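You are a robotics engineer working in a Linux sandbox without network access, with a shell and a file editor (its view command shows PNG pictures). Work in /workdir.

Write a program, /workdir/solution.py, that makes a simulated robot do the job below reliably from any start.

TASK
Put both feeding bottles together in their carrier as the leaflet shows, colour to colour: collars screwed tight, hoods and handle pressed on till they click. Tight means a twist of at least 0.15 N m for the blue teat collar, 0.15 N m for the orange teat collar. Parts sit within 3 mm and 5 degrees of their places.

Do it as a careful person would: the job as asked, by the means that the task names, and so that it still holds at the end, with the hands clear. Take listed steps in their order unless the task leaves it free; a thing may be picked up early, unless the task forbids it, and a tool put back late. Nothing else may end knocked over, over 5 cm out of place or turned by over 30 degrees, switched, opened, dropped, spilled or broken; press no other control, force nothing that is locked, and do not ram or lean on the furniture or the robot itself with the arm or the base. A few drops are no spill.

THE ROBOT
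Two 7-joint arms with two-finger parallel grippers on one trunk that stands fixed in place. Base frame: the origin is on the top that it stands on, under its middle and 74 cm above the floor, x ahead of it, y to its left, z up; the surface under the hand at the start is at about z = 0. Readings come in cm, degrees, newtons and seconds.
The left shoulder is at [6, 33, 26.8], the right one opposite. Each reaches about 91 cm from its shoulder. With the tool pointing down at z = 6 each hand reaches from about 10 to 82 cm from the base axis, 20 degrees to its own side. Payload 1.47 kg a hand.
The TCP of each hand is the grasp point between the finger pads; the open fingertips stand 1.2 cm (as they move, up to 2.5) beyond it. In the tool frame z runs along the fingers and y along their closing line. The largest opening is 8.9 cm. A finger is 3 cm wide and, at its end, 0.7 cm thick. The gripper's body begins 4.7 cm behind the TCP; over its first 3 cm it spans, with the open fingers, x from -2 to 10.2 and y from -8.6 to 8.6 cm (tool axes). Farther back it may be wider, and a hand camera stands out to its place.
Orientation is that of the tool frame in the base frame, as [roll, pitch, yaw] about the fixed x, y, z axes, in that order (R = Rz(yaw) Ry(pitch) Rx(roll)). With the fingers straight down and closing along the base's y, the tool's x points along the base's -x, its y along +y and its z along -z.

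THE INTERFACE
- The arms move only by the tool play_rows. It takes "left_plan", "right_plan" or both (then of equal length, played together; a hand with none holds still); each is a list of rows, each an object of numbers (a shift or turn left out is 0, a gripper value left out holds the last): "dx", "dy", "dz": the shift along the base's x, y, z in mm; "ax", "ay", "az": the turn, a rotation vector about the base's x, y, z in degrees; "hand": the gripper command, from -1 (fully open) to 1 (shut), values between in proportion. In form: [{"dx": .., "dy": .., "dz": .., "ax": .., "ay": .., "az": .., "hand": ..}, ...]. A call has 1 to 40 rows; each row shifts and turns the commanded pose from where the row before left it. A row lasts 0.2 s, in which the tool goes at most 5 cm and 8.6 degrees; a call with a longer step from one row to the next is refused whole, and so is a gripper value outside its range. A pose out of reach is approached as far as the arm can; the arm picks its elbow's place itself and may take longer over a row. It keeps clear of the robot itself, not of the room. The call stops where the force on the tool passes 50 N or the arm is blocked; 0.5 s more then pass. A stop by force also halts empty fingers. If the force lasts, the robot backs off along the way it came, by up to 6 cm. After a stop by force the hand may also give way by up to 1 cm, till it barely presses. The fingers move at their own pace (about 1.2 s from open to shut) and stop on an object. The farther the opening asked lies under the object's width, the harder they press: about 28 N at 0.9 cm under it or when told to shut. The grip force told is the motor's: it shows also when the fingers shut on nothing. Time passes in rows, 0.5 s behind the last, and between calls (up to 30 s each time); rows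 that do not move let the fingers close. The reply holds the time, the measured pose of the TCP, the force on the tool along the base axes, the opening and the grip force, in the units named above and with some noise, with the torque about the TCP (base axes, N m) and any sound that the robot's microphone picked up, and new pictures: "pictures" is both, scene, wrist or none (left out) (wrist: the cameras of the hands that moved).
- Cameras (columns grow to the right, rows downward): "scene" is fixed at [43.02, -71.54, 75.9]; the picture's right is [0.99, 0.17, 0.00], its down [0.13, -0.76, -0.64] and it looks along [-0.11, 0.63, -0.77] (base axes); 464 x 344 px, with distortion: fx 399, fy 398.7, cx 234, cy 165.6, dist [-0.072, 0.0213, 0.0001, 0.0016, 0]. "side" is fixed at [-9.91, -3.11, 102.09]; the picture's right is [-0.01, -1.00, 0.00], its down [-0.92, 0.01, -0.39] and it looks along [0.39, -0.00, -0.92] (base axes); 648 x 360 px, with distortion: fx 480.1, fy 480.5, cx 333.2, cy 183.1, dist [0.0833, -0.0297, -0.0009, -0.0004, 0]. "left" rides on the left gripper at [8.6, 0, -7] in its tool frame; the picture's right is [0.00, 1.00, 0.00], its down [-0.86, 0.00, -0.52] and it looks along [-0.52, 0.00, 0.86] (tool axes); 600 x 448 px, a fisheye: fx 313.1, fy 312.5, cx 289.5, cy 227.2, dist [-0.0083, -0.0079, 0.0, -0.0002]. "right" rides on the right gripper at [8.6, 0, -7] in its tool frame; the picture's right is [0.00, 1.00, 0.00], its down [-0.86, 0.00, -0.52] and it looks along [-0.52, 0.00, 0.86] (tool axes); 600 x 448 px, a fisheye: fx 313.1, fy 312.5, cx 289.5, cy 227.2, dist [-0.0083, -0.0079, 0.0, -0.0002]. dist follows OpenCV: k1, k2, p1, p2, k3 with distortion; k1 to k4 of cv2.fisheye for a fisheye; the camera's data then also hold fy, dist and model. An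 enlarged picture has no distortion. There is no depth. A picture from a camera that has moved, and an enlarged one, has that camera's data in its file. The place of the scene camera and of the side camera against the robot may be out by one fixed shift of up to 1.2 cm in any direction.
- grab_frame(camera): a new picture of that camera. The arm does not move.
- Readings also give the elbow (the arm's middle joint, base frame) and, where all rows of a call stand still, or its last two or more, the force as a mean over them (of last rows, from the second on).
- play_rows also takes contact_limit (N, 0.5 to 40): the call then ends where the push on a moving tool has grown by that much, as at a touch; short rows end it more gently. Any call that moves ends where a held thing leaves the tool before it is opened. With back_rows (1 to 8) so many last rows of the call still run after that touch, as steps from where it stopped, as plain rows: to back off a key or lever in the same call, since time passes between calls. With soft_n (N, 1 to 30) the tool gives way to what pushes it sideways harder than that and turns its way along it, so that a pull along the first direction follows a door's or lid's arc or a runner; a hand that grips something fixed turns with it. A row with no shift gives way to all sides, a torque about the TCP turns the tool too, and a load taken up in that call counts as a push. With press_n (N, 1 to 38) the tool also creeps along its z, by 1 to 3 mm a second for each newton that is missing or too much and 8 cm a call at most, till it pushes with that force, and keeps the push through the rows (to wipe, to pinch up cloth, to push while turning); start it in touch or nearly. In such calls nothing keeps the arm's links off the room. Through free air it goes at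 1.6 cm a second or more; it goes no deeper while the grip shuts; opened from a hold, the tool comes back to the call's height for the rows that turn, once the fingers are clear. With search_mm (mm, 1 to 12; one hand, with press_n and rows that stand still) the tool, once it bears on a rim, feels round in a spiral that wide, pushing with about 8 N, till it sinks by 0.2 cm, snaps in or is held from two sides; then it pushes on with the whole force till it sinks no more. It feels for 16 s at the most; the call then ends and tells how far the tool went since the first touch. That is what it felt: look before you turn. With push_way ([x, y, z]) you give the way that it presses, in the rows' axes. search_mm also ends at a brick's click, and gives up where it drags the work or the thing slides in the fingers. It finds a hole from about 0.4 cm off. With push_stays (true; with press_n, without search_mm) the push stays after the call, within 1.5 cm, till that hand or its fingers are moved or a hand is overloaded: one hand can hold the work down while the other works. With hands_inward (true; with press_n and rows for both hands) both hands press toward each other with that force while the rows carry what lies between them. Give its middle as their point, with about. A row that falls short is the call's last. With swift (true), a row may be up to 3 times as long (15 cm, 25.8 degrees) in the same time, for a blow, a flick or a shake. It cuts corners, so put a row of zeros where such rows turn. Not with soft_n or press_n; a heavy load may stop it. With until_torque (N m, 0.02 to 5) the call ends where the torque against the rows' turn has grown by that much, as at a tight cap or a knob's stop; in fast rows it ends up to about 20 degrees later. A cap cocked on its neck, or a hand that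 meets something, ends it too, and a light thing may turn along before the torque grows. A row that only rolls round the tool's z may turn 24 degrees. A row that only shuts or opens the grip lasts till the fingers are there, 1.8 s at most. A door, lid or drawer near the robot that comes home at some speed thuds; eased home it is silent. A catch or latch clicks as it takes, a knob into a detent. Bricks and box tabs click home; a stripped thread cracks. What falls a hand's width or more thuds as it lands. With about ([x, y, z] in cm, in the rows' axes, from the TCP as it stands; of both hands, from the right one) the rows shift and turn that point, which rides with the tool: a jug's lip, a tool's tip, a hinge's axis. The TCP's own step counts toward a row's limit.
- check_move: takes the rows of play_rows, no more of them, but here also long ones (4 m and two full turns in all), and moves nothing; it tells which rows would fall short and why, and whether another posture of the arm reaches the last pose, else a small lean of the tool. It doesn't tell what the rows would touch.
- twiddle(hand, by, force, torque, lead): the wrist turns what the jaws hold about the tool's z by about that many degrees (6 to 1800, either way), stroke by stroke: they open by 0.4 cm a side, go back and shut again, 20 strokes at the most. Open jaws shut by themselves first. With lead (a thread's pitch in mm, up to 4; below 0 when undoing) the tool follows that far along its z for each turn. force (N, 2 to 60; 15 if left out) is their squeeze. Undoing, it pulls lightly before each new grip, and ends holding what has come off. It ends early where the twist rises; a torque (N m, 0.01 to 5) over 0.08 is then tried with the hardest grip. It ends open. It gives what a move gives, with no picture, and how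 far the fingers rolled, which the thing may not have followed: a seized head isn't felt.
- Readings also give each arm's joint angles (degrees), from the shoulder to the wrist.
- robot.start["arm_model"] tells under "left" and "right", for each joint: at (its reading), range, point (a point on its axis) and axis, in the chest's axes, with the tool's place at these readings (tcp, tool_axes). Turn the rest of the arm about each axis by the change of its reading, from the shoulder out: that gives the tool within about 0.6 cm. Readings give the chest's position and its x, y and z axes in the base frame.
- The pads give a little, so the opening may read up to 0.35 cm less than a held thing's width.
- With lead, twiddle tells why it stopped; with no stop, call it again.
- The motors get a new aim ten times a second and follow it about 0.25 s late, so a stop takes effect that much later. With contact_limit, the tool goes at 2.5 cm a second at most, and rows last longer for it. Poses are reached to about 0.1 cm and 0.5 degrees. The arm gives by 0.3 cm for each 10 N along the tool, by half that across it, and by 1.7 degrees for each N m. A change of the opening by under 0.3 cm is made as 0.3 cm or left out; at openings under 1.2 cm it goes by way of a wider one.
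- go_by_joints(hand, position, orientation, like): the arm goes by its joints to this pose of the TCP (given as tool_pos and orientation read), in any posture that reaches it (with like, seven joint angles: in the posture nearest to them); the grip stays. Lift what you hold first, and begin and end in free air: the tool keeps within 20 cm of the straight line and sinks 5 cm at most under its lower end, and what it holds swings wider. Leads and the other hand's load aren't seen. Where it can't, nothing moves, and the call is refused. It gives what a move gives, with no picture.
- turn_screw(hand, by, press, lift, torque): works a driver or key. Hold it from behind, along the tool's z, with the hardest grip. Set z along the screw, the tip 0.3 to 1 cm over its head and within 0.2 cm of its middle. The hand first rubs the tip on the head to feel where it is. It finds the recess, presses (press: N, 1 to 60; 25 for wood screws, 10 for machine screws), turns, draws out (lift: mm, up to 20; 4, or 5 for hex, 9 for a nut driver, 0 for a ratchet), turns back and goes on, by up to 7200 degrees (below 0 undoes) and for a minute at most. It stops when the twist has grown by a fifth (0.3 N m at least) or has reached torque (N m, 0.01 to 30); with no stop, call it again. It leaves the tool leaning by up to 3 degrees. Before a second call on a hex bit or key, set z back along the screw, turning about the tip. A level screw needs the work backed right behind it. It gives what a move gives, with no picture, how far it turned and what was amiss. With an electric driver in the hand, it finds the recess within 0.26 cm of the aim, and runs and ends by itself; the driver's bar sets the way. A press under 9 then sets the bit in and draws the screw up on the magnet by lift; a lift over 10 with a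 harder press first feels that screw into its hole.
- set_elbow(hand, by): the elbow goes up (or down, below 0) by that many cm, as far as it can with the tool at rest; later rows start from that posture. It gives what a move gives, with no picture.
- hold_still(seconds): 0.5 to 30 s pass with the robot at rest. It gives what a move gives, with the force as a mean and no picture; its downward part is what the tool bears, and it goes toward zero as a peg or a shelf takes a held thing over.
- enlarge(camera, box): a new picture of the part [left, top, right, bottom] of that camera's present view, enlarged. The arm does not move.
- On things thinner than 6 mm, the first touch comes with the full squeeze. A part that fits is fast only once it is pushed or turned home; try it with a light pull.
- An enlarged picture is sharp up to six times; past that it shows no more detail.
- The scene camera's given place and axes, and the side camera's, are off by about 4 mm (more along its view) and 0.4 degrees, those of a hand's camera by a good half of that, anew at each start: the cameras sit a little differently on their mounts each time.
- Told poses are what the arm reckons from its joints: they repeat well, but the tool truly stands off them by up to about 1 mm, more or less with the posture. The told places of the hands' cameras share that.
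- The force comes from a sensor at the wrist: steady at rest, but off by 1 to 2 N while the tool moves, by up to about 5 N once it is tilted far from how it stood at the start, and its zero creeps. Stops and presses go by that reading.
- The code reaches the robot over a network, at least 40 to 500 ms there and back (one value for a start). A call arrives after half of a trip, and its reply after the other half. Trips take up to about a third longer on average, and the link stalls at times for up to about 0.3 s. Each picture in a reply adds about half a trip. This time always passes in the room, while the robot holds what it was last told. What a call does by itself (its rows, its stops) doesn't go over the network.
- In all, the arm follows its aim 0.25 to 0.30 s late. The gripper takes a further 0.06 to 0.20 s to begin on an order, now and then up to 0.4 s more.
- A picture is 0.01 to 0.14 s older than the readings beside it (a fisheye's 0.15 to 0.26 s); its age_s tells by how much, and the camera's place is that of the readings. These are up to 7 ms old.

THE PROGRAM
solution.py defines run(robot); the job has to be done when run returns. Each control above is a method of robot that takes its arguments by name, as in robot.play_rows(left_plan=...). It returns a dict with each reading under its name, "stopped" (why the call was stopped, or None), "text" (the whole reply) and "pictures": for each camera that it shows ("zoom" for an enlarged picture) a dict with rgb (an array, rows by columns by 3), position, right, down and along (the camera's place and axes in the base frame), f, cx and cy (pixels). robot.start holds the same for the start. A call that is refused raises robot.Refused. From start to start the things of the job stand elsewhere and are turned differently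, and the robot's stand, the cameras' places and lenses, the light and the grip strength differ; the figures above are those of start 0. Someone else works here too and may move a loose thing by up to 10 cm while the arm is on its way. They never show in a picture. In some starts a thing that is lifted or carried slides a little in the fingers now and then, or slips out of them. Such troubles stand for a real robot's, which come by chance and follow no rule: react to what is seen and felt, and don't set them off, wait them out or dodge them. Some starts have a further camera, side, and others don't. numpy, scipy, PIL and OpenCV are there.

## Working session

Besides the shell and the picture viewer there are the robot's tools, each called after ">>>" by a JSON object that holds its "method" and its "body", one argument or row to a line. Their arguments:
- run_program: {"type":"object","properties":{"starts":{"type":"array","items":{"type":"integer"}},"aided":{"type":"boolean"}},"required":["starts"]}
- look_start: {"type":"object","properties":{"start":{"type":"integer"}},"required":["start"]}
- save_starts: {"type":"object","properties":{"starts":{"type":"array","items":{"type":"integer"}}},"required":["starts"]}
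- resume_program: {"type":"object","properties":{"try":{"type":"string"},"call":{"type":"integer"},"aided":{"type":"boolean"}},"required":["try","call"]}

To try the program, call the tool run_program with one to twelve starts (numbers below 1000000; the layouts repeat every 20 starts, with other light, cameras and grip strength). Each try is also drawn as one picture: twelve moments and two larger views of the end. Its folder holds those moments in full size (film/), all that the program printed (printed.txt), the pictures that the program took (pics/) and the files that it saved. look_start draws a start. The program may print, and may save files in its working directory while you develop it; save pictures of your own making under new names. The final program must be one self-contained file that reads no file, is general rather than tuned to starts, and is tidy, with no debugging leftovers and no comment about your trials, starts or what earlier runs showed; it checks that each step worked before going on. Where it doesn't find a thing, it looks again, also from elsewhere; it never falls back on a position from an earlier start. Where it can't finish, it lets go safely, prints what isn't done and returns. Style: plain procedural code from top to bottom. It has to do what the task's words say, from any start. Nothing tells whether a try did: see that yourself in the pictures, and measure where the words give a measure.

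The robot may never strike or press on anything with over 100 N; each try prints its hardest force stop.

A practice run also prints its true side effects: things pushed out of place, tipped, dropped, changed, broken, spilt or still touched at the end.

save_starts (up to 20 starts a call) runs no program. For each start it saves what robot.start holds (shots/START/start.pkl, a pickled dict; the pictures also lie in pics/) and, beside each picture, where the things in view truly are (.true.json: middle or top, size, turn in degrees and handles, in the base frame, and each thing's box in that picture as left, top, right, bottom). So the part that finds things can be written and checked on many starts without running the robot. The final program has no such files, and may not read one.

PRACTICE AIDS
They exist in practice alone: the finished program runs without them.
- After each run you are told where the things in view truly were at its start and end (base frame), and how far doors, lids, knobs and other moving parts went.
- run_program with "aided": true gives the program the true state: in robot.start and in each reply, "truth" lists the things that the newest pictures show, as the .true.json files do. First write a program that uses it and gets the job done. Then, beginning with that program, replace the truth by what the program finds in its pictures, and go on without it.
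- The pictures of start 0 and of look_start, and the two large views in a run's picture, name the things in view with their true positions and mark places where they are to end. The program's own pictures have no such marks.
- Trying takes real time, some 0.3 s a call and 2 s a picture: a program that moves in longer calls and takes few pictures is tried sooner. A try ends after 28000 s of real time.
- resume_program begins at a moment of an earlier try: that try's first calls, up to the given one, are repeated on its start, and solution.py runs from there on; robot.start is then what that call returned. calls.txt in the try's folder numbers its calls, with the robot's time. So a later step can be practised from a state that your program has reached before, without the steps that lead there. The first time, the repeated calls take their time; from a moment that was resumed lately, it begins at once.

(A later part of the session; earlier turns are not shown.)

```bash
cd /workdir; cat src/e_find.py; cat dev/probe.py dev/summ.py dev/mk.sh dev/sec.sh dev/vis.py
```

```text
# ---------------------------------------------------------------- finding things

def stack_of(job, colour):
    """The parts already in the carrier: those of one bottle, or all."""
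    return [t for t in job.things.values() if t.seated and colour in (t.bottle, None)]


def bodies_near(job, point, without=()):
    """The known bodies that may hide a thing at this point."""
    things = [t for t in job.things.values() if t.pose is not None and t not in without]
    return [body for t in things if np.linalg.norm((t.pose[0] - point)[:2]) < 16
            for body in bodies_at(model_of(t.kind), t.pose)]


def socket_of(job, colour):
    return compose(job.things["carrier"].pose, upright({"blue": 1, "orange": -1, None: 0}[colour] * SOCKET_OFFSET, 0, 0))[0]


def set_carrier(job, pose):
    """Take a new pose for the carrier, which looks the same from both ends, and move its parts along."""
    carrier = job.things["carrier"]
    blue_end = job.blue_end if stack_of(job, None) else np.array([0.02, 1, 0])
    carrier.pose = (pose[0], pose[1] if pose[1][:, 0] @ blue_end > 0 else turn(UP, 180) @ pose[1])
    job.blue_end = carrier.pose[1][:, 0]
    for part in stack_of(job, None):
        part.pose = upright(*socket_of(job, part.bottle)[:2], part.pose[0][2])


def pick_out(job, views, wanted, fallen):
    """Give each wanted thing the place in these views that looks most like it and is not taken."""
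    rivals = [t for t in job.things.values() if t.pose is not None and t.grip is None]
    offers = []
    for kind, colour in {(t.kind, t.colour) for t in wanted}:
        for view in views:
            for score, pose in spot(view, kind, colour, fallen):
                offers.append((score - 0.005 * np.linalg.norm((pose[0] - view["eye"])[:2]), kind, colour, pose))
    for score, kind, colour, pose in sorted(offers, key=lambda offer: -offer[0]):
        thing = next((t for t in wanted if t.pose is None and (t.kind, t.colour) == (kind, colour)), None)
        middle = middle_of(kind, pose)
        if thing is None or score < 0.5:
            continue
        if all(t.colour != colour or np.linalg.norm(middle - middle_of(t.kind, t.pose)) > 3.6 for t in rivals):
            thing.pose = pose
            rivals.append(thing)
            if kind == "carrier":
                set_carrier(job, pose)
            for holder, place in holder_of(kind, pose):
                job.fixtures = np.vstack([job.fixtures, posts_of(holder, place)])


def overlook(point, azimuth, height=33):
    """A tool pose from which the camera has this point of the table well in view."""
    frame = tool_frame(azimuth, -10)
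    return np.array([point[0], point[1], height]) + 3 * frame[:, 0] * (1, 1, 0), frame


def hand_near(point):
    return "left" if point[1] > 0 else "right"


def survey(job):
    """Look at both halves of the table and find every thing on it."""
    for hand in SIDES:
        pose = tool_pose(job, hand)
        move(job, hand, shifted(pose, UP * max(0, 33 - pose[0][2])))
    for hand in sorted(SIDES, key=lambda h: SIDES[h] * tool_pose(job, h)[0][1]):
        cross_over(job, hand, overlook((28, 28 * SIDES[hand]), 0, 35), FULL_OPENING)
    views = [look(job, hand) for hand in SIDES]
    job.fixtures = np.vstack([job.fixtures, room_limits(views)])
    pick_out(job, views, list(job.things.values()), False)
    for thing in job.things.values():
        if thing.pose is None:
            relocate(job, thing)
    for kind in ("vent", "teat"):
        blue, orange = job.things["blue " + kind], job.things["orange " + kind]
        blue.pose, orange.pose = sorted((blue.pose, orange.pose), key=lambda pose: -pose[0][1])


def relocate(job, thing, near=None, hand=None):
    """Search for a thing that is not where it was: first round that place, then over the whole table."""
    thing.pose = None
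    stations = [(None, (x, y), azimuth) for x, y, azimuth in (
        (28, 28, 0), (28, -28, 0), (33, 4, -60), (33, -4, 60), (30, 48, 30), (30, -48, -30), (42, 30, 90),
        (42, -30, -90), (24, 14, -130), (24, -14, 130))]
    if near is not None:
        stations.sort(key=lambda station: np.linalg.norm(station[1] - near[:2]))
        hand = hand or hand_near(near)
        offset = near - shoulder_of(job, hand)
        point = shoulder_of(job, hand) + turn(UP, heading(offset))[:, 0] * np.clip(np.hypot(*offset[:2]), 24, 62)
        stations = [(hand, point, heading(offset) + roll) for roll in (0, -100 * SIDES[hand])] + stations
    for looker, point, azimuth in stations:
        looker = looker or (hand if hand and held_by(job, hand) else hand_near(point))
        travel(job, looker, overlook(point, azimuth, 31))
        pick_out(job, [look(job, looker)], [thing], thing.kind != "carrier")
        if thing.pose is not None:
            return
    raise Unfinished(f"the {thing.name} is nowhere to be seen")


def locate_part(job, view, part):
    """Correct a loose part's pose from a close view. Returns whether it is there."""
    others = bodies_near(job, part.pose[0], [part])
    pose, support = settle_on_edges(view, part.kind, part.pose, 1.3, others)
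    if support < 0.4 or likeness(view, part.kind, part.colour, pose, support) < 0.5:
        return False
    part.pose = pose
    return True


def locate_carrier(job, view):
    """Correct the pose of the carrier and all in it from a close view. Returns whether it is there."""
    carrier, parts = job.things["carrier"], stack_of(job, None)
    model = model_of("carrier") + [(t.kind, compose(inverse(carrier.pose), t.pose)) for t in parts]
    others = bodies_near(job, carrier.pose[0], parts + [carrier])
    pose = slide_onto_edges(view, model, carrier.pose, shift_grid(1.2, 0.08), others)[0]
    pose, support = fit_pose(view, model, pose, [0.5, 0.5, 0, 0, 0, 4], others, reaches=(6, 4, 3, 2, 2))
    if support < 0.45:
        return False
    set_carrier(job, pose)
    return True


def locate_stack(job, view, colour):
    """Correct the place of one bottle and the parts on it, which have some play in the carrier."""
    parts = stack_of(job, colour)
    base = parts[0].pose
    model = [(t.kind, compose(inverse(base), t.pose)) for t in parts]
    pose, support = fit_pose(view, model, base, [0.1, 0.1, 0, 0, 0, 0], bodies_near(job, base[0], parts))
    for part in parts:
        part.pose = shifted(part.pose, pose[0] - base[0])
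    return support


def calibrate(job, hand):
    """Learn how a hand's camera sits, by looking at the carrier from two sides and two heights."""
    carrier = job.things["carrier"]
    for _ in range(4):
        centre, views = carrier.pose[0], []
        bearing = heading(centre - shoulder_of(job, hand))
        for roll, height in ((85, 22), (85, 11), (-85, 11), (-85, 22)):
            tool = centre + UP * height, tool_frame(bearing + SIDES[hand] * roll, 0)
            if height > 15 or pose_costs(job, hand, [tool], FULL_OPENING, obstacles(job))[0][0] < 10:
                travel(job, hand, tool, FULL_OPENING)
                views.append(look(job, hand))
        mount, pose, agreement = fit_mount(views, carrier.pose)
        if agreement > 0.6:
            job.mounts[hand] = mount
            set_carrier(job, pose)
            return
        relocate(job, carrier, centre, hand)
    raise Unfinished(f"the {hand} camera could not be calibrated")


# ======== dev probe (not part of the final program)
import pickle as _pk, sys as _sys, time as _tm
np.set_printoptions(precision=2, suppress=True, linewidth=220)
_LOG = []
_G = {}
_REC = []
def _log(*a):
    _LOG.append(' '.join(str(x) for x in a))
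class _Spy:
    def __init__(self, robot):
        self._r = robot; self.start = robot.start; self.Refused = robot.Refused; self.n = 0; self.truth = robot.start.get('truth')
        _REC.append(('start', {}, robot.start))
    def __getattr__(self, name):
        def call(**k):
            self.n += 1
            try:
                r = getattr(self._r, name)(**k)
            except self._r.Refused as e:
                _REC.append((name, k, str(e))); _log('  #%d %s REFUSED %s' % (self.n, name, e)); raise
            _REC.append((name, k, r))
            if r.get('truth') and r.get('pictures'): self.truth = _G['truth'] = r['truth']
            h = k.get('hand') or ('left' if 'left_plan' in k else 'right')
            if h + '_tool_pos' in r:
                ex = {q: v for q, v in r.items() if not q.startswith(('left_', 'right_', 'chest', 'pictures', 'text', 'time_s', 'stopped', 'truth', 'left joints', 'right joints'))}
                opt = {q: v for q, v in k.items() if not q.endswith('_plan') and q not in ('hand', 'position', 'orientation', 'like')}
                _log('  #%d t%.0f %s%s n%d %s p%s o%s F%s Tz%.2f w%.2f/%.0f J%s %s %s' % (self.n, r['time_s'], h[0], '' if name == 'play_rows' else ' ' + name, len(k.get(h + '_plan', [])), opt or '', r[h + '_tool_pos'], r[h + '_orientation'][1:], np.round(r.get(h + '_mean force', r[h + '_ft_force']), 1).tolist(), r[h + '_torque'][2], r[h + '_grip_width'], r[h + '_grasp_force'], [int(x) for x in r[h + '_joint angles']], 'STOP ' + r['stopped'][:110] if r['stopped'] else '', ex or ''))
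            return r
        return call
def _fmt(x):
    if isinstance(x, tuple) and len(x) == 2 and isinstance(x[1], np.ndarray) and x[1].shape == (3, 3):
        return '<%s l%.1f h%.0f>' % (x[0], lean_of(x), heading(x[1][:, 2] if 1 < lean_of(x) < 179 else x[1][:, 0]))
    if isinstance(x, SimpleNamespace): return getattr(x, 'name', '')
    if isinstance(x, dict): return ''
    if isinstance(x, (tuple, list)): return '(' + ','.join(_fmt(y) for y in x[:4]) + ')'
    if isinstance(x, (float, np.floating)): return '%.2f' % x
    if isinstance(x, np.ndarray): return str(x) if x.size < 9 else 'arr'
    return str(x)
_NAMES = {'bottle': 'feeding bottle', 'vent': 'vent tube', 'teat': 'teat', 'collar': 'teat collar', 'hood': 'bottle hood', 'handle': 'carrier handle', 'carrier': 'bottle carrier'}
def _err(name, a):
    if not _G.get('truth') or name not in ('locate_part', 'locate_carrier', 'locate_stack', 'measure_grip', 'measure_seat'): return ''
    job = a[0]; t = job.things['carrier'] if name == 'locate_carrier' else stack_of(job, a[2])[0] if name == 'locate_stack' else a[2]
    if t.pose is None: return ''
    mid = on_axis(t.pose, 1.7 if t.kind == 'carrier' else SHAPES[t.kind]['height'] / 2)
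    c = [x for x in _G['truth'] if x['name'] in (_NAMES[t.kind], t.colour + ' ' + _NAMES[t.kind])]
    if not c: return 'ERR unseen'
    x = min(c, key=lambda x: np.linalg.norm(mid - x['centre']))
    return 'ERR %s %s tilt %.0f/%s' % (t.kind, ' '.join('%.2f' % e for e in mid - x['centre']), lean_of(t.pose), x['tilt'])
def _trace(name, enter=False):
    f = globals().get(name)
    if f is None: return
    def g(*a, **k):
        s = '%s(%s)' % (name, ' '.join(filter(None, (_fmt(x) for x in a))))
        if enter: _log('>>', s)
        try:
            r = f(*a, **k)
        except Exception as e:
            _log('!!', s, repr(e)); raise
        if not enter or r is not None: _log('<<' if enter else ' =', s[:150], '->', _fmt(r), _err(name, a))
        return r
    globals()[name] = g
for _n in 'survey calibrate fetch put_in fit_part run_down take_hold twist_tight aim tighten press_home relocate inspect'.split(): _trace(_n, True)
for _n in 'fit_mount locate_part locate_carrier locate_stack measure_grip measure_seat choose_grasp choose_placing choose_hold'.split(): _trace(_n)
_run = run
def run(robot):
    t0 = _tm.time()
    try:
        _run(_Spy(robot))
    finally:
        _log('real %.0f cpu %.0f' % (_tm.time() - t0, _tm.process_time()))
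        if '_OFFLINE' not in globals():
            open('log.txt', 'w').write('\n'.join(_LOG) + '\n'); _pk.dump(_REC, open('rec.pkl', 'wb'))
import sys,re,glob,numpy as np,pickle
from collections import defaultdict
E=defaultdict(list)
for d in sorted(glob.glob(f'/workdir/runs/{sys.argv[1]}_start*'),key=lambda d:int(d.split('start')[1])):
    L=open(d+'/log.txt').read().split('\n'); ev=[]; last=''
    for l in L:
        if l.startswith('  #'):
            last=l.split()[0]
            m=re.search(r"'heard': '([^']*)'",l)
            if m: ev.append(f"{last}:{m[1]}"+(re.search(r"press_n': (\d+)",l)[1] if 'press_n' in l else ''))
            if 'search_mm' in l: ev.append(last+':search')
            if 'REFUSED' in l: ev.append(last+':REFUSED')
            if 'out of reach' in l: ev.append(last+':reach')
            if 'STOP' in l and 'as much as was asked' not in l and 'torque' not in l.split('STOP')[1]: ev.append(last+':'+l.split('STOP')[1][:110])
            continue
        m=re.match(r' = (\w+)\((.*?)\).* ERR (\w+) (\S+) (\S+) (\S+) tilt',l)
        if m:
            e=np.array(m.group(4,5,6),float); E[m[1],m[3]].append(e)
            if abs(e).max()>0.25: ev.append(f'{last}:{m[1]} {m[3]} err {e}')
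        m=re.match(r' = measure_grip\((.*?)\) -> \((.*?),(.*?)\)',l)
        if m and (float(m[2])>0.3 or float(m[3])<0.55): ev.append(f'{last}:slid {m[1]} {m[2]} {m[3]}')
        if '-> False' in l or '-> (False' in l or l.startswith('!!') or '>> relocate' in l: ev.append(last+':'+l.strip()[:90])
        if l.startswith('<< twist_tight'): ev.append('twist '+l.split('->')[1].strip())
        if l.startswith('real'): ev.append(l)
    n=sum(l.startswith('>> fetch') for l in L)
    print(d.split('/')[-1],'fetches',n,' | '.join(ev))
if len(sys.argv)>2:
  for k,v in sorted(E.items()): v=np.array(v); print(k,len(v),'med',np.median(v,0).round(2),'rms xy %.2f z %.2f'%(np.sqrt(np.mean(v[:,:2]**2)),np.sqrt(np.mean(v[:,2]**2))),'p90 %.2f'%np.percentile(np.hypot(*v[:,:2].T),90))
#!/bin/bash
cd /workdir; cat src/*.py dev/probe.py > solution.py; python3 -c "import ast;ast.parse(open('solution.py').read())" && echo built
#!/bin/bash
# sec.sh run pattern nlines [occurrence]
n=$(grep -n -- "$2" /workdir/runs/$1/log.txt | sed -n "${4:-1}p" | cut -d: -f1); tail -n +$n /workdir/runs/$1/log.txt | head -$3 | sed -e "s/ J\[\([^]]*\), \([-0-9]*\)\]/ J7=\2/" -e 's/STOP stopped in row \([0-9]*\) ([a-z ]*): the \([a-z]*\).*/STOP\1 \2/' -e "s/'//g" -e 's/, /,/g' | cut -c1-${5:-170}
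import sys,glob,pickle,time; sys.path.insert(0,'/workdir/dev')
import numpy as np,cv2
np.set_printoptions(precision=2,suppress=True,linewidth=200)
def load_src(G,files=None):
    for f in sorted(glob.glob('/workdir/src/*.py')): exec(compile(open(f).read(),f,'exec'),G)
load_src(globals())
NOMOUNT=(np.zeros(3),np.eye(3))
def view_of(f,mount=NOMOUNT,ref=None):
    p=pickle.load(open(f,'rb')) if isinstance(f,str) else f
    t=p['tool']; t=(t[0],t[1].as_matrix() if hasattr(t[1],'as_matrix') else t[1])
    v=make_view(p,table_colour(p['rgb']) if ref is None else ref,mount,t,p['w']); v['p']=p; return v
def draw(view,items,size=400,pad=12,label=''):
    P=[];C=[]
    for kind,pose,others in items:
        pts,tan=model_edges(view,model_of(kind) if isinstance(kind,str) else kind,pose,others)
        if not len(pts): continue
        g,f,_=measure_edges(view,pts,tan,2); P.append(project(view,pts)); C.append(f&(abs(g)<1))
    if not P: return np.zeros((size,size,3),np.uint8)
    P=np.concatenate(P);C=np.concatenate(C); c=(P.min(0)+P.max(0))/2; s=size/((P.max(0)-P.min(0)).max()+2*pad)
    M=np.array([[s,0,size/2-s*c[0]],[0,s,size/2-s*c[1]]]); im=cv2.warpAffine(cv2.convertScaleAbs(view['p']['rgb'][:,:,::-1],alpha=1.3),M,(size,size),flags=cv2.INTER_CUBIC)
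    for q,ok in zip(P*s+M[:,2],C): cv2.circle(im,tuple((q*8).round().astype(int)),8,(0,255,0) if ok else (0,0,255),-1,cv2.LINE_AA,3)
    cv2.putText(im,label,(3,13),0,0.45,(0,255,255),1); return im
def sheet(ims,cols,f='/workdir/tmp/m.png'):
    ims=list(ims)
    while len(ims)%cols: ims.append(ims[0]*0)
    cv2.imwrite(f,np.vstack([np.hstack(ims[i:i+cols]) for i in range(0,len(ims),cols)]))
KIND={'feeding bottle':'bottle','vent tube':'vent','teat':'teat','teat collar':'collar','bottle hood':'hood','carrier handle':'handle','bottle carrier':'carrier'}
def true_pose(t):
    k=KIND.get(t['name'].replace('blue ','').replace('orange ',''))
    return k,(np.array([*t['centre'][:2],t['foot_top_z'][0]],float),turn(UP,t['yaw']) if k=='carrier' else EYE)

def colour_of(t):
    n=t['name']; k=true_pose(t)[0]
    return 'blue' if n.startswith('blue') else 'orange' if n.startswith('orange') else {'vent':'green','teat':'tan'}.get(k,'white')
def rec_of(run): return pickle.load(open(f'/workdir/runs/{run}/rec.pkl','rb'))
def tool_of(r,h): return np.array(r[h+'_tool_pos']),Rotation.from_euler('xyz',r[h+'_orientation'],degrees=True).as_matrix()
def views_of(run,mounts=None):
    out=[];ref={}
    for n,(name,k,r) in enumerate(rec_of(run)):
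        if name=='start' or isinstance(r,str): continue
        for h,p in r.get('pictures',{}).items():
            if h in SIDES:
                ref.setdefault(h,table_colour(p['rgb'])); v=make_view(p,ref[h],(mounts or {}).get(h,HOME),tool_of(r,h),r[h+'_grip_width']); v.update(p=p,hand=h,n=n,truth=r.get('truth')); out.append(v)
    return out
def pic(run,ns,cols=3,s=1.0,f='/workdir/tmp/m.png'):
    R=rec_of(run); ims=[]
    for n in ns:
        for h,p in R[n][2]['pictures'].items():
            im=cv2.resize(cv2.convertScaleAbs(p['rgb'][:,:,::-1],alpha=1.25),None,fx=s,fy=s,interpolation=cv2.INTER_AREA if s<1 else cv2.INTER_CUBIC); cv2.putText(im,f'{run} #{n} {h}',(4,14),0,0.45,(0,255,255),1); ims.append(im)
    sheet(ims,cols,f)
def maskpic(v):
    C=dict(wood=(40,60,90),tray=(70,70,70),white=(255,255,255),green=(0,255,0),tan=(120,220,255),orange=(0,100,255),blue=(255,80,0)); im=np.zeros(v['tones'].shape,np.uint8)
    for k,c in C.items(): im[v['masks'][k]>0]=c
    return im
import json
def old_views(run):
    out=[];ref={}
    for f in sorted(glob.glob(f'/workdir/runs/{run}/pics/*.json')):
        h=f[:-5].split('_')[-1]
        if h not in SIDES or '/000_' in f: continue
        p={k:(np.array(x) if isinstance(x,list) else x) for k,x in json.load(open(f)).items()}; p['rgb']=cv2.imread(f[:-4]+'png')[:,:,::-1].copy()
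        ax=np.array([p['right'],p['down'],p['along']]).T; M=np.array([[0,1,0],[-.8563,0,-.5165],[-.5165,0,.8563]]).T; R=ax@M.T
        ref.setdefault(h,table_colour(p['rgb'])); v=make_view(p,ref[h],HOME,(p['position']-R@[8.63,0,-6.97],R),8.88); v.update(p=p,hand=h); out.append(v)
    return out
```

```bash
cd /workdir; cat src/f_work.py
```

```text
# ---------------------------------------------------------------- picking up and putting in

def grasp_pose(part, azimuth, lean):
    """The tool pose that takes a part with the pads on its axis and the fingers off the floor."""
    height, width, depth, _ = GRIPS[part.kind]
    frame = tool_frame(azimuth, lean)
    corner = np.array([1.55 * np.clip(lean / 45, -1, 1), 0, finger_reach(width)])
    drop = (1.55 - abs(corner[0])) * abs(frame[2, 0])
    return on_axis(part.pose, height) - UP * (depth - drop) - frame @ corner, frame


def choose_grasp(job, part):
    """The hand, azimuth and lean that take a part most easily."""
    ways = [(azimuth, lean) for azimuth in range(0, 360, 15) for lean in (0, -15, 15, -25, 25, -35, 35)]
    tools = [grasp_pose(part, *way) for way in ways]
    posts = obstacles(job, [part.name])
    posts = posts[np.linalg.norm(posts[:, :2] - part.pose[0][:2], axis=1) > 1.6]
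    options = []
    for hand in SIDES:
        if np.linalg.norm(part.pose[0] - shoulder_of(job, hand)) < 72:
            costs = pose_costs(job, hand, tools, GRIPS[part.kind][1] + 2.4, posts)[0]
            now = heading(tool_pose(job, hand)[1][:, 1]) + 90
            for cost, (azimuth, lean) in zip(costs, ways):
                cost += 0.6 * (lean != 0) + (lean / 25) ** 2 + 0.3 * abs(wrap(azimuth - now)) / 90
                cost += 8 * (hand != hand_near(part.pose[0])) + failure_cost(part, hand, azimuth, lean)
                options.append((cost, hand, azimuth, lean))
    if not options or min(options)[0] > 60:
        raise Unfinished(f"the {part.name} lies where it cannot be taken")
    return min(options)[1:]


def failure_cost(part, hand, azimuth, lean):
    """A price on ways that are like those which did not work."""
    return sum(4 for h, a, b in part.failures if h == hand and abs(wrap(azimuth - a)) < 50 and abs(lean - b) < 12)


def rise(job, hand, height):
    move(job, hand, shifted(tool_pose(job, hand), UP * height))


def ease_down(job, hand, goal, limit):
    """Go gently to a pose. Returns whether the hand met something on the way."""
    return move(job, hand, goal, 0.4, contact_limit=limit) is not None


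def still_holds(job, hand, part):
    """Whether a part is still between the fingers; if so, its pose follows the hand."""
    if opening(job, hand) < part.held_width - 0.5:
        return False
    part.pose = compose(tool_pose(job, hand), part.grip)
    return True


def seen_grip(view, part, guess, others):
    """The pose of a held part in the tool's frame as a picture shows it, and how well its edges agree."""
    tool, model = view["tool"], model_of(part.kind)
    start = compose(tool, guess)
    pivot = on_axis(start, GRIPS[part.kind][0])
    shifts = shift_grid(1.4, 0.07, tool[1][:, 0], tool[1][:, 2])
    shifts = shifts[np.abs(shifts @ tool[1][:, 0]) < 0.8]
    tilted = [moved(start, np.radians([0, 0, 0, 0, tilt, 0]), pivot, tool[1]) for tilt in (0, -4, 4, -9, 9, -15, 15)]
    slid = max((slide_onto_edges(view, model, pose, shifts, others) for pose in tilted), key=lambda fit: fit[1])[0]
    fits = [fit_pose(view, model, pose, [0.3, 0.08, 0.5, 0.4, 3, 0.4], others, tool[1], pivot) for pose in (start, slid)]
    pose, support = fits[fits[1][1] > fits[0][1] + 0.08]
    return compose(inverse(tool), pose), support


def measure_grip(job, view, part):
    """Follow a part that has slid in the fingers since it was last seen there."""
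    seen, support = seen_grip(view, part, part.seen, [])
    slid = max(np.linalg.norm(on_axis(seen, h) - on_axis(part.seen, h)) for h in (0, SHAPES[part.kind]["height"]))
    if support > 0.35 and slid > 0.15:
        part.grip, part.seen = compose(compose(seen, inverse(part.seen)), part.grip), seen
    part.pose = compose(view["tool"], part.grip)
    return slid, support


def fetch(job, part):
    """One attempt to pick up a part. Returns the hand that holds it, or None."""
    hand, azimuth, lean = choose_grasp(job, part)
    _, width, _, squeeze = GRIPS[part.kind]
    planned = part.pose[0]
    grasp = grasp_pose(part, azimuth, lean)
    above = UP * (posts_of(part.kind, part.pose)[:, 2].max() + 5 - grasp[0][2])
    part.failures.append((hand, azimuth, lean))
    if not travel(job, hand, shifted(grasp, above), width + 2.4):
        return None
    for stage in ("above", "around"):
        if not locate_part(job, look(job, hand), part):
            relocate(job, part, part.pose[0], hand)
        if part.pose is None or np.linalg.norm(part.pose[0] - planned) > 1.5:
            part.failures.pop()
            return None
        grasp = grasp_pose(part, azimuth, lean)
        if stage == "above":
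            move(job, hand, shifted(grasp, above - UP * 1.2))
        if stage == "above" or np.linalg.norm(grasp[0] - tool_pose(job, hand)[0]) > 0.13:
            if ease_down(job, hand, grasp, 5) or not arrived(job, hand, grasp):
                rise(job, hand, above[2])
                return None
    set_opening(job, hand, width - squeeze)
    if not width - 0.42 < opening(job, hand) < width + 0.35 or job.reply[hand + "_grasp_force"] < 2:
        set_opening(job, hand, width + 2.4)
        rise(job, hand, above[2])
        return None
    view = look(job, hand)
    grip = compose(inverse(view["tool"]), part.pose)
    part.hand, part.held_width, part.grip = hand, opening(job, hand), shifted(grip, -EYE[1] * grip[0][1])
    part.seen = seen_grip(view, part, part.grip, holder_of(part.kind, part.pose))[0]
    part.failures.pop()
    move(job, hand, shifted(tool_pose(job, hand), UP * 2), 1.0)
    return hand


def seat_of(job, part):
    """Where a part's foot first comes to rest in the set."""
    below = stack_of(job, part.bottle) if part.bottle else []
    centre = below[0].pose[0] if below else socket_of(job, part.bottle)
    return np.array([centre[0], centre[1], ENTRIES[part.kind][1]])


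def placing_pose(part, foot, azimuth):
    """The tool pose at this azimuth that holds a part upright with its foot at this point."""
    frame = frame_along(part.grip[1][:, 2]).T
    frame = turn(UP, azimuth - heading(frame[:, 1]) - 90) @ frame
    return foot - frame @ part.grip[0], frame


def choose_placing(job, hand, part):
    """The azimuth at which a part is best put in: easy for the arm, and with the seat in view."""
    foot, azimuths = seat_of(job, part), np.arange(0, 360, 10)
    posts = obstacles(job)
    posts = posts[np.linalg.norm(posts[:, :2] - foot[:2], axis=1) > 1]
    costs = pose_costs(job, hand, [placing_pose(part, foot, a) for a in azimuths], part.held_width + 1.5, posts)[0]
    for colour in {"blue", "orange"} - {part.bottle}:
        costs += 3 * np.maximum(np.cos(np.radians(azimuths - heading(socket_of(job, colour) - foot))), 0) ** 2
    costs += 0.3 * np.abs(wrap(azimuths - heading(tool_pose(job, hand)[1][:, 1]) - 90)) / 90
    costs += [failure_cost(part, hand, azimuth, 90) for azimuth in azimuths]
    return float(azimuths[costs.argmin()])


def aim(job, hand, part):
    """Hold a part just over its seat, as close pictures show both. Returns the azimuth, or None."""
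    azimuth = None
    for _ in range(8):
        if azimuth is None:
            azimuth = choose_placing(job, hand, part)
            over = placing_pose(part, seat_of(job, part) * (1, 1, 0) + UP * (ENTRIES[part.kind][0] + 2.2), azimuth)
            if not travel(job, hand, over):
                part.failures.append((hand, azimuth, 90))
                azimuth = None
        if not still_holds(job, hand, part):
            return None
        if azimuth is None:
            continue
        view = look(job, hand)
        measure_grip(job, view, part)
        if not locate_carrier(job, view):
            relocate(job, job.things["carrier"], job.things["carrier"].pose[0], hand)
            azimuth = None
            continue
        if part.kind not in ("bottle", "handle"):
            locate_stack(job, view, part.bottle)
        over = placing_pose(part, seat_of(job, part) * (1, 1, 0) + UP * (ENTRIES[part.kind][0] + 1.2), azimuth)
        off = np.linalg.norm((over[0] - view["tool"][0])[:2]) + 0.15 * lean_of(part.pose)
        move(job, hand, over, 1.0)
        if off < 0.4:
            return azimuth
    return None


def put_in(job, hand, part):
    """Lower a held part into its seat. Returns whether it has entered."""
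    for _ in range(3):
        azimuth = aim(job, hand, part)
        if azimuth is None:
            return False
        ease_down(job, hand, placing_pose(part, seat_of(job, part) - UP * 0.15, azimuth), 4)
        if still_holds(job, hand, part) and part.pose[0][2] > ENTRIES[part.kind][2]:
            play(job, hand, [{}] * 3, press_n=6, search_mm=3, push_way=[0, 0, -1])
        if not still_holds(job, hand, part):
            return False
        if part.pose[0][2] < ENTRIES[part.kind][2]:
            return True
        part.failures.append((hand, azimuth, 90))
    return False


def let_go(job, hand, part):
    set_opening(job, hand, part.held_width + 1.7)
    part.grip = None
    rise(job, hand, 3 + part.pose[0][2] + SHAPES[part.kind]["height"] + 2.5 - tool_pose(job, hand)[0][2])


def measure_seat(job, view, part):
    """The height of a seated part's foot as a picture shows it, or None if it does not stand there."""
    part.seated = False
    pose, part.pose = part.pose, None
    found = locate_carrier(job, view)
    if found and part.kind not in ("bottle", "handle"):
        locate_stack(job, view, part.bottle)
    model, others = model_of(part.kind), bodies_near(job, pose[0])
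    pose = upright(*seat_of(job, part)[:2], pose[0][2])
    pose = slide_onto_edges(view, model, pose, np.outer(np.arange(-1.2, 1.2, 0.05), UP), others)[0]
    part.pose, support = fit_pose(view, model, pose, [0.05, 0.05, 0.5, 1, 1, 0], others)
    part.seated = found and support > 0.35 and lean_of(part.pose) < 5 and part.pose[0][2] < ENTRIES[part.kind][2] + 0.1
    return part.seated, part.pose, support


def fit_part(job, part):
    """Bring a part from wherever it lies to its seat."""
    for _ in range(8):
        hand = fetch(job, part)
        if hand is None:
            continue
        entered = put_in(job, hand, part)
        if entered:
            let_go(job, hand, part)
            if measure_seat(job, look(job, hand), part)[0]:
                part.pose = upright(*part.pose[0][:2], part.pose[0][2] if part.kind in ("collar", "hood", "handle") else SEATS[part.kind])
                return hand
        elif still_holds(job, hand, part):
            raise Unfinished(f"the {part.name} does not go in")
        part.grip = None
        set_opening(job, hand, FULL_OPENING)
        relocate(job, part, part.pose[0], hand)
    raise Unfinished(f"the {part.name} could not be put in its place")


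# ---------------------------------------------------------------- screwing and pressing

def over_stack(job, hand, colour, height, azimuth, width):
    """Bring an upright hand over a bottle or the handle, centred by a close look."""
    for _ in range(4):
        centre = socket_of(job, colour) * (1, 1, 0)
        travel(job, hand, (centre + UP * height, tool_frame(azimuth, 0)), width)
        view = look(job, hand)
        if not locate_carrier(job, view):
            relocate(job, job.things["carrier"], job.things["carrier"].pose[0], hand)
            continue
        if colour:
            locate_stack(job, view, colour)
        found = (stack_of(job, colour)[0].pose[0] if colour else socket_of(job, None)) * (1, 1, 0)
        move(job, hand, (found + UP * (height - 0.8), tool_frame(azimuth, 0)), 1.0)
        if np.linalg.norm(found - centre) < 0.6:
            return found
    raise Unfinished("the carrier cannot be made out")


def roll_rows(degrees, pace):
    count = int(abs(degrees) / pace) + 1
    return [{"az": degrees / count}] * count


def run_down(job, hand, collar):
    """Turn a collar down its thread in long strokes with a light grip, while the bottle stands free."""
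    width, side = GRIPS["collar"][1], SIDES[hand]
    bearing = heading(collar.pose[0] - shoulder_of(job, hand))
    centre = over_stack(job, hand, collar.bottle, 20, bearing + 135, width + 1.7)
    level = collar.pose[0][2] + 0.45 + finger_reach(width)
    for stroke in range(3):
        if stroke:
            rise(job, hand, 1.2)
            play(job, hand, roll_rows(160 - side * job.reply[hand + "_joint angles"][6], 23) + [{}])
        if ease_down(job, hand, (centre + UP * level, tool_pose(job, hand)[1]), 6):
            raise Unfinished(f"the fingers do not go round the {collar.name}")
        set_opening(job, hand, width - 0.4)
        play(job, hand, roll_rows(-160 - side * job.reply[hand + "_joint angles"][6], 15) + [{}], press_n=4)
        set_opening(job, hand, width + 1.7)
        level = max(tool_pose(job, hand)[0][2], SEATS["collar"] + 0.45 + finger_reach(width))
    rise(job, hand, 7)
    collar.pose = upright(*centre[:2], SEATS["collar"])


def hold_pose(centre, azimuth, back=0):
    """The pose of a hand that holds a bottle slantwise from this side, or stands back from that."""
    frame = tool_frame(azimuth, 54)
    return centre * (1, 1, 0) + UP * 5.9 - (1.4 + back) * frame[:, 2], frame


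def choose_hold(job, collar):
    """Which hand holds a bottle and from which side, and the azimuth at which the other starts its strokes."""
    centre, azimuths = collar.pose[0] * (1, 1, 0), np.arange(0, 360, 10)
    posts = obstacles(job)
    posts = posts[(np.linalg.norm(posts[:, :2] - centre[:2], axis=1) > 1) & (posts[:, 2] > 0.5)]
    options = []
    for holder, side in SIDES.items():
        near, far = (pose_costs(job, holder, [hold_pose(centre, a, back) for a in azimuths], 7.2, posts)[0] for back in (0, 7))
        turning, joints = pose_costs(job, OTHER[holder], [(centre + UP * 12.5, tool_frame(a, 0)) for a in azimuths], 6.4, posts)
        for cost, azimuth in zip(np.maximum(near, far), azimuths):
            cost += (wrap(azimuth - 90 * side) / 60) ** 4 + failure_cost(collar, holder, azimuth, 54)
            for start in (30, 20, 10, 0):
                first, last = (int(azimuth + 180 + start - stroke) // 10 % 36 for stroke in (0, 30))
                if abs(joints[first, 6] - joints[last, 6]) < 60:
                    options.append((cost + max(turning[first], turning[last]) + ((start - 15) / 15) ** 2,
                                    holder, azimuth, azimuths[first]))
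    if min(options)[0] > 60:
        raise Unfinished(f"the {collar.bottle} bottle cannot be held")
    return min(options)[1:]


def take_hold(job, holder, colour, azimuth):
    """Grip a bottle between the carrier and its collar. Returns whether the hand holds it."""
    bottle = stack_of(job, colour)[0]
    back = hold_pose(bottle.pose[0], azimuth, 7)
    high = shifted(back, UP * 17)
    park(job, OTHER[holder])
    park(job, holder)
    job.parked.discard(holder)
    joints = solve_postures(job, holder, high[0][None], high[1][None])[0][0]
    try:
        job.reply = job.robot.go_by_joints(hand=holder, position=high[0].tolist(), like=joints.tolist(),
                                           orientation=Rotation.from_matrix(high[1]).as_euler("xyz", degrees=True).tolist())
    except job.robot.Refused:
        cross_over(job, holder, high)
    set_opening(job, holder, 7.2)
    move(job, holder, back)
    view = look(job, holder)
    if not arrived(job, holder, back) or not locate_carrier(job, view):
        return False
    locate_stack(job, view, colour)
    move(job, holder, hold_pose(bottle.pose[0], azimuth, 4.5), 2)
    grip = hold_pose(bottle.pose[0], azimuth)
    if ease_down(job, holder, grip, 7) or not arrived(job, holder, grip):
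        return False
    set_opening(job, holder, 0)
    return abs(opening(job, holder) - 5.1) < 0.3


def leave_hold(job, holder):
    set_opening(job, holder, 7.2)
    tool = tool_pose(job, holder)
    move(job, holder, shifted(tool, -7 * tool[1][:, 2]), 2)
    rise(job, holder, 17)


def twist_tight(job, hand, holder, collar, azimuth):
    """Turn a collar on its held bottle till it stands a twist well over what is asked. Returns that twist."""
    width = GRIPS["collar"][1]
    job.parked.add(holder)
    centre = over_stack(job, hand, collar.bottle, 21, azimuth, width + 1.7)
    job.parked.discard(holder)
    grasp = centre + UP * (SEATS["collar"] + 0.5 + finger_reach(width)), tool_frame(azimuth, 0)
    best = 0
    for _ in range(14):
        if ease_down(job, hand, grasp, 6):
            break
        zero = job.reply[hand + "_torque"][2]
        set_opening(job, hand, 0)
        turned, felt = 0, False
        while turned < 27 and best < TIGHT_TORQUE:
            if felt:
                play(job, hand, [{"az": -1.5}] + [{}] * 4)
                best = max(best, job.reply[hand + "_torque"][2] - zero)
            else:
                felt = play(job, hand, roll_rows(turned - 30, 1.6), until_torque=0.12) is not None
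            turned = wrap(azimuth - heading(tool_pose(job, hand)[1][:, 0]))
        set_opening(job, hand, width + 1.7)
        if best >= TIGHT_TORQUE:
            break
        move(job, hand, shifted(grasp, UP * 0.4))
    rise(job, hand, 10)
    return best


def tighten(job, collar):
    """Screw a collar tight with one hand while the other keeps its bottle from turning."""
    for _ in range(4):
        holder, azimuth, start = choose_hold(job, collar)
        collar.failures.append((holder, azimuth, 54))
        twist = take_hold(job, holder, collar.bottle, azimuth) and twist_tight(job, OTHER[holder], holder, collar, start)
        park(job, OTHER[holder])
        leave_hold(job, holder)
        if twist >= 0.7 * TIGHT_TORQUE:
            return
    raise Unfinished(f"the {collar.name} is not tight")


def press_home(job, hand, part):
    """Press on a part's top with the shut fingers till it clicks."""
    top = part.pose[0][2] + SHAPES[part.kind]["height"] + finger_reach(0)
    azimuth = heading(tool_pose(job, hand)[1][:, 1]) + 90
    centre = over_stack(job, hand, part.bottle, top + 3.5, azimuth, 6)
    set_opening(job, hand, 0)
    ease_down(job, hand, (centre + UP * (top - 1.5), tool_frame(azimuth, 0)), 4)
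    clicks = job.clicks
    for force in (10, 16, 22, 28):
        play(job, hand, [{}] * 6, press_n=force)
        if job.clicks > clicks:
            break
    rise(job, hand, 5)
    part.pose = upright(*centre[:2], SEATS[part.kind])


# ---------------------------------------------------------------- the job

def new_job(robot):
    things = [("carrier", "carrier", "white", None), ("handle", "handle", "white", None)]
    for bottle in ("blue", "orange"):
        for kind in ("bottle", "vent", "teat", "collar", "hood"):
            things.append((f"{bottle} {kind}", kind, {"vent": "green", "teat": "tan"}.get(kind, bottle), bottle))
    things = {name: SimpleNamespace(name=name, kind=kind, colour=colour, bottle=bottle, pose=None, seated=False,
                                    hand=None, grip=None, failures=[]) for name, kind, colour, bottle in things}
    return SimpleNamespace(robot=robot, start=robot.start, reply=robot.start, things=things, parked=set(), clicks=0,
                           fixtures=np.array(ROBOT_POSTS, float), table_colours={}, blue_end=None,
                           mounts={hand: HOME for hand in SIDES})


def run(robot):
    job = new_job(robot)
    steps = ["blue bottle", "orange bottle", "orange vent", "blue vent", "blue teat", "orange teat",
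             "blue collar", "orange collar", "blue hood", "orange hood", "handle"]
    try:
        survey(job)
        for hand in ("right", "left"):
            calibrate(job, hand)
        while steps:
            part = job.things[steps[0]]
            hand = fit_part(job, part)
            if part.kind == "collar":
                run_down(job, hand, part)
                tighten(job, part)
            elif part.kind in ("hood", "handle"):
                press_home(job, hand, part)
            steps.pop(0)
    except Unfinished as reason:
        print(f"Stopped: {reason}. Not done: {', '.join(steps)}.")
    for hand in SIDES:
        park(job, hand)
```

View /workdir/start0/pics/000_side.png

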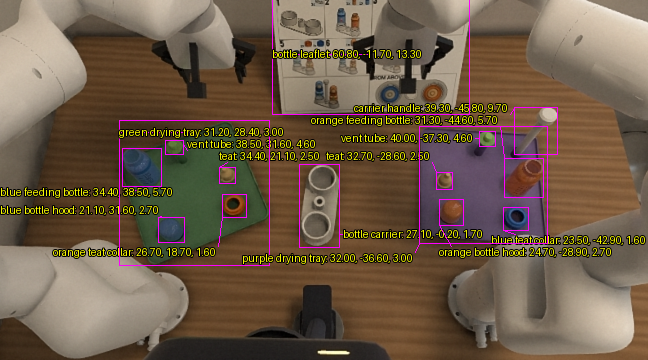

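```bash
cd /workdir; ls runs | tail -8; nproc; free -g | head -2; df -h . | tail -1; dev/sec.sh 018_start6 'fetch(orange collar' 45 1 190
```

```text
016_start0
017_start1
018_start0
018_start2
018_start3
018_start4
018_start5
018_start6
2
               total        used        free      shared  buff/cache   available
Mem:               3           0           3           0           0           3
/dev/vda        252G  2.6G   79G   4% /
>> fetch(orange collar)
 = choose_grasp(orange collar) -> (left,0,25) 
  #182 t418 r n32  p[33.08,-46.01,31.92] o[0.2,-15.1] F[-0.5,-0.5,-0.2] Tz0.00 w7.24/0 J7=2  
  #183 t420 l n11  p[23.88,26.19,7.71] o[25.2,0.1] F[0.4,-0.2,-0.5] Tz-0.01 w7.12/0 J7=4  
  #184 t421 l n1 {pictures: wrist} p[23.92,26.19,7.74] o[25.1,0.1] F[0.3,-0.4,-0.5] Tz-0.03 w7.12/0 J7=4  
 = locate_part(orange collar) -> True ERR collar 0.10 -0.10 -0.00 tilt 0/0
  #185 t423 l n2  p[23.76,26.03,6.63] o[25.1,0.1] F[0.4,-0.7,-0.7] Tz-0.04 w7.12/0 J7=4  
  #186 t425 l n9 {contact_limit: 5} p[23.82,26.12,3.49] o[24.9,-0.2] F[0.2,-0.1,-0.4] Tz-0.01 w7.12/0 J7=4  
  #187 t426 l n1 {pictures: wrist} p[23.81,26.13,3.5] o[24.9,-0.2] F[0.3,0.0,-0.4] Tz-0.01 w7.12/0 J7=4  
 = locate_part(orange collar) -> True ERR collar 0.07 -0.09 -0.00 tilt 0/0
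  #188 t428 l n2  p[23.81,26.12,3.5] o[24.9,-0.2] F[0.2,0.0,-0.4] Tz0.00 w4.67/23 J7=4  
  #189 t429 l n1 {pictures: wrist} p[23.81,26.12,3.5] o[24.9,-0.2] F[0.2,0.0,-0.4] Tz0.01 w4.67/22 J7=4  
  #190 t430 l n4  p[23.79,26.09,5.48] o[24.9,-0.2] F[0.4,-1.0,-1.3] Tz-0.07 w4.67/23 J7=3  
<< fetch(orange collar) -> left 
>> put_in(left orange collar)
>> aim(left orange collar)
 = choose_placing(left orange collar) -> 0.00 
  #191 t434 l n16  p[37.42,0.46,20.71] o[25.0,-0.2] F[0.1,-0.6,-0.7] Tz-0.04 w4.67/23 J7=39  
  #192 t435 l n1 {pictures: wrist} p[37.39,0.45,20.69] o[25.0,-0.1] F[0.1,-0.6,-0.7] Tz-0.05 w4.67/23 J7=39  
 = measure_grip(orange collar) -> (0.03,0.95) ERR collar 0.04 0.03 -0.01 tilt 0/0
 = locate_carrier() -> True ERR carrier 0.17 -0.07 0.00 tilt 0/0
 = locate_stack(orange) -> 0.61 ERR bottle 0.21 -0.04 -0.00 tilt 0/0
  #193 t437 l n3  p[37.67,0.57,19.68] o[25.0,-0.1] F[0.6,-0.6,-0.8] Tz-0.04 w4.67/23 J7=39  
<< aim(left orange collar) -> 0.00 
  #194 t441 l n17 {contact_limit: 4} p[37.65,0.55,14.22] o[24.5,-0.2] F[0.2,-0.5,-0.7] Tz-0.04 w4.67/23 J7=38 STOP16 force
  #195 t458 l n3 {press_n: 6,search_mm: 3,push_way: [0,0,-1]} p[37.44,0.41,13.6] o[24.8,0.6] F[-0.2,-0.4,4.8] Tz-0.02 w4.67/23 J7=39  {the left tool went since the first touch: [-0.24,-0.1,-
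<< put_in(left orange collar) -> True 
  #196 t460 l n2  p[37.45,0.43,13.6] o[24.8,0.6] F[0.0,-0.3,-0.5] Tz-0.02 w6.40/0 J7=39  
  #197 t462 l n3  p[37.27,0.44,18.1] o[25.3,0.6] F[-0.1,-0.3,-0.9] Tz-0.03 w6.40/0 J7=39  
  #198 t462 l n1 {pictures: wrist} p[37.28,0.45,18.09] o[25.3,0.6] F[-0.0,-0.3,-0.8] Tz-0.02 w6.40/0 J7=39  
 = locate_carrier() -> True ERR carrier 0.26 0.17 -0.00 tilt 0/0
 = locate_stack(orange) -> 0.25 ERR bottle 0.46 0.43 -0.00 tilt 0/0
 = measure_seat(orange collar) -> (False,<[37.72  0.9  10.8 ] l1.4 h107>,0.33) ERR collar 0.51 0.43 0.30 tilt 1/0
  #199 t464 l n2  p[37.27,0.42,18.16] o[25.3,0.6] F[-0.1,-0.2,-1.0] Tz-0.01 w8.87/0 J7=39  
>> relocate(orange collar [37.72  0.9  10.8 ] left)
  #200 t467 l n11  p[39.83,-1.17,31.0] o[-9.9,-45.4] F[0.3,0.2,0.5] Tz-0.01 w8.87/0 J7=-4  
  #201 t468 l n1 {pictures: wrist} p[39.83,-1.17,31.0] o[-9.9,-45.3] F[0.2,0.2,0.4] Tz-0.01 w8.87/0 J7=-4  
  #202 t472 l n16  p[35.24,-0.8,30.95] o[-10.1,-145.2] F[0.7,-0.2,0.2] Tz-0.02 w8.87/0 J7=-105  
  #203 t474 l n1 {pictures: wrist} p[35.25,-0.8,30.95] o[-10.1,-145.2] F[0.9,-0.2,0.4] Tz-0.02 w8.87/0 J7=-105  
  #204 t478 l n14  p[34.5,1.39,30.97] o[-9.8,-60.3] F[0.2,0.3,0.3] Tz0.00 w8.87/0 J7=-25  
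  #205 t478 l n1 {pictures: wrist} p[34.5,1.39,30.96] o[-9.8,-60.3] F[0.1,0.3,0.4] Tz0.00 w8.87/0 J7=-25  
  #206 t483 l n16  p[32.98,46.03,31.98] o[-0.2,15.1] F[0.0,0.7,0.1] Tz0.00 w8.87/0 J7=-10  
  #207 t486 r n16  p[34.42,-1.44,31.01] o[-10.0,60.2] F[-0.3,0.1,0.0] Tz0.00 w7.24/0 J7=-16  
  #208 t487 r n1 {pictures: wrist} p[34.43,-1.47,31.01] o[-10.0,60.1] F[-0.1,-0.6,0.0] Tz0.01 w7.24/0 J7=-16  
  #209 t492 r n16  p[33.02,-45.96,31.99] o[0.0,-15.0] F[-0.6,-1.1,-0.0] Tz0.00 w7.24/0 J7=2  
```

```bash
cd /workdir; grep -h "fit_mount" runs/018_start6/log.txt | cut -c1-200; cat > dev/replay.py <<'EOF'
"""Replay a recorded try offline; hooks may watch calls. Stops when the program asks for something else."""
import sys,glob,pickle; sys.path.insert(0,'/workdir/dev')
import numpy as np
class Diverged(Exception): pass
class Replay:
    class Refused(Exception): pass
    def __init__(s,run):
        s.R=pickle.load(open(f'/workdir/runs/{run}/rec.pkl','rb')); s.start=s.R[0][2]; s.n=0
    def __getattr__(s,name):
        def call(**k):
            s.n+=1
            if s.n>=len(s.R) or s.R[s.n][0]!=name or set(s.R[s.n][1])!=set(k): raise Diverged(s.n)
            r=s.R[s.n][2]
            if isinstance(r,str): raise s.Refused(r)
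            return r
        return call
EOF
mkdir -p old && cp solution.py old/sol018.py
cat > tmp/dump.py <<'EOF'
# replay with the program that made the run, and save the inputs of every close-range fit
import sys,copy,pickle; sys.path.insert(0,'/workdir/dev')
from replay import *
prog,run_=sys.argv[1:3]
G={'_OFFLINE':1}; exec(compile(open(prog).read(),prog,'exec'),G)
out=[]; rb=Replay(run_)
def hook(name):
    f=G[name]
    def g(job,view,*a):
        r=rb.R[rb.n][2]; hand=[h for h in r['pictures'] if h in('left','right')][0]
        out.append(dict(f=name,n=rb.n,hand=hand,mount=job.mounts[hand],ref=job.table_colours[hand],things=copy.deepcopy(job.things),blue_end=job.blue_end,arg=[getattr(x,'name',x) for x in a]))
        return f(job,view,*a)
    G[name]=g
for n in 'locate_part locate_carrier locate_stack measure_grip measure_seat'.split(): hook(n)
try: G['run'](rb)
except Diverged as e: print('diverged',e,len(rb.R))
pickle.dump(out,open(f'/workdir/runs/{run_}/fits.pkl','wb')); print(run_,len(out))
EOF
time (for s in 0 2 3 4 5 6; do echo 018_start$s; done | xargs -P2 -n1 python3 tmp/dump.py old/sol018.py)
```

```text
 = fit_mount((,,,) <[31.93  3.02  0.  ] l0.0 h158>) -> (<[ 0.22 -0.05  0.35] l0.1 h-0>,<[31.85  2.59  0.  ] l0.0 h158>,0.96) 
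 = fit_mount((,,,) <[31.85  2.59  0.  ] l0.0 h158>) -> (<[ 0.01  0.18 -0.14] l0.2 h0>,<[31.76  2.46  0.  ] l0.0 h157>,0.96) 
018_start0 99
018_start2 106
018_start3 99
018_start4 99
Stopped: the orange collar is nowhere to be seen. Not done: orange collar, blue hood, orange hood, handle.
018_start6 66
018_start5 102
real	0m56.432s
user	1m49.274s
sys	0m2.456s
```

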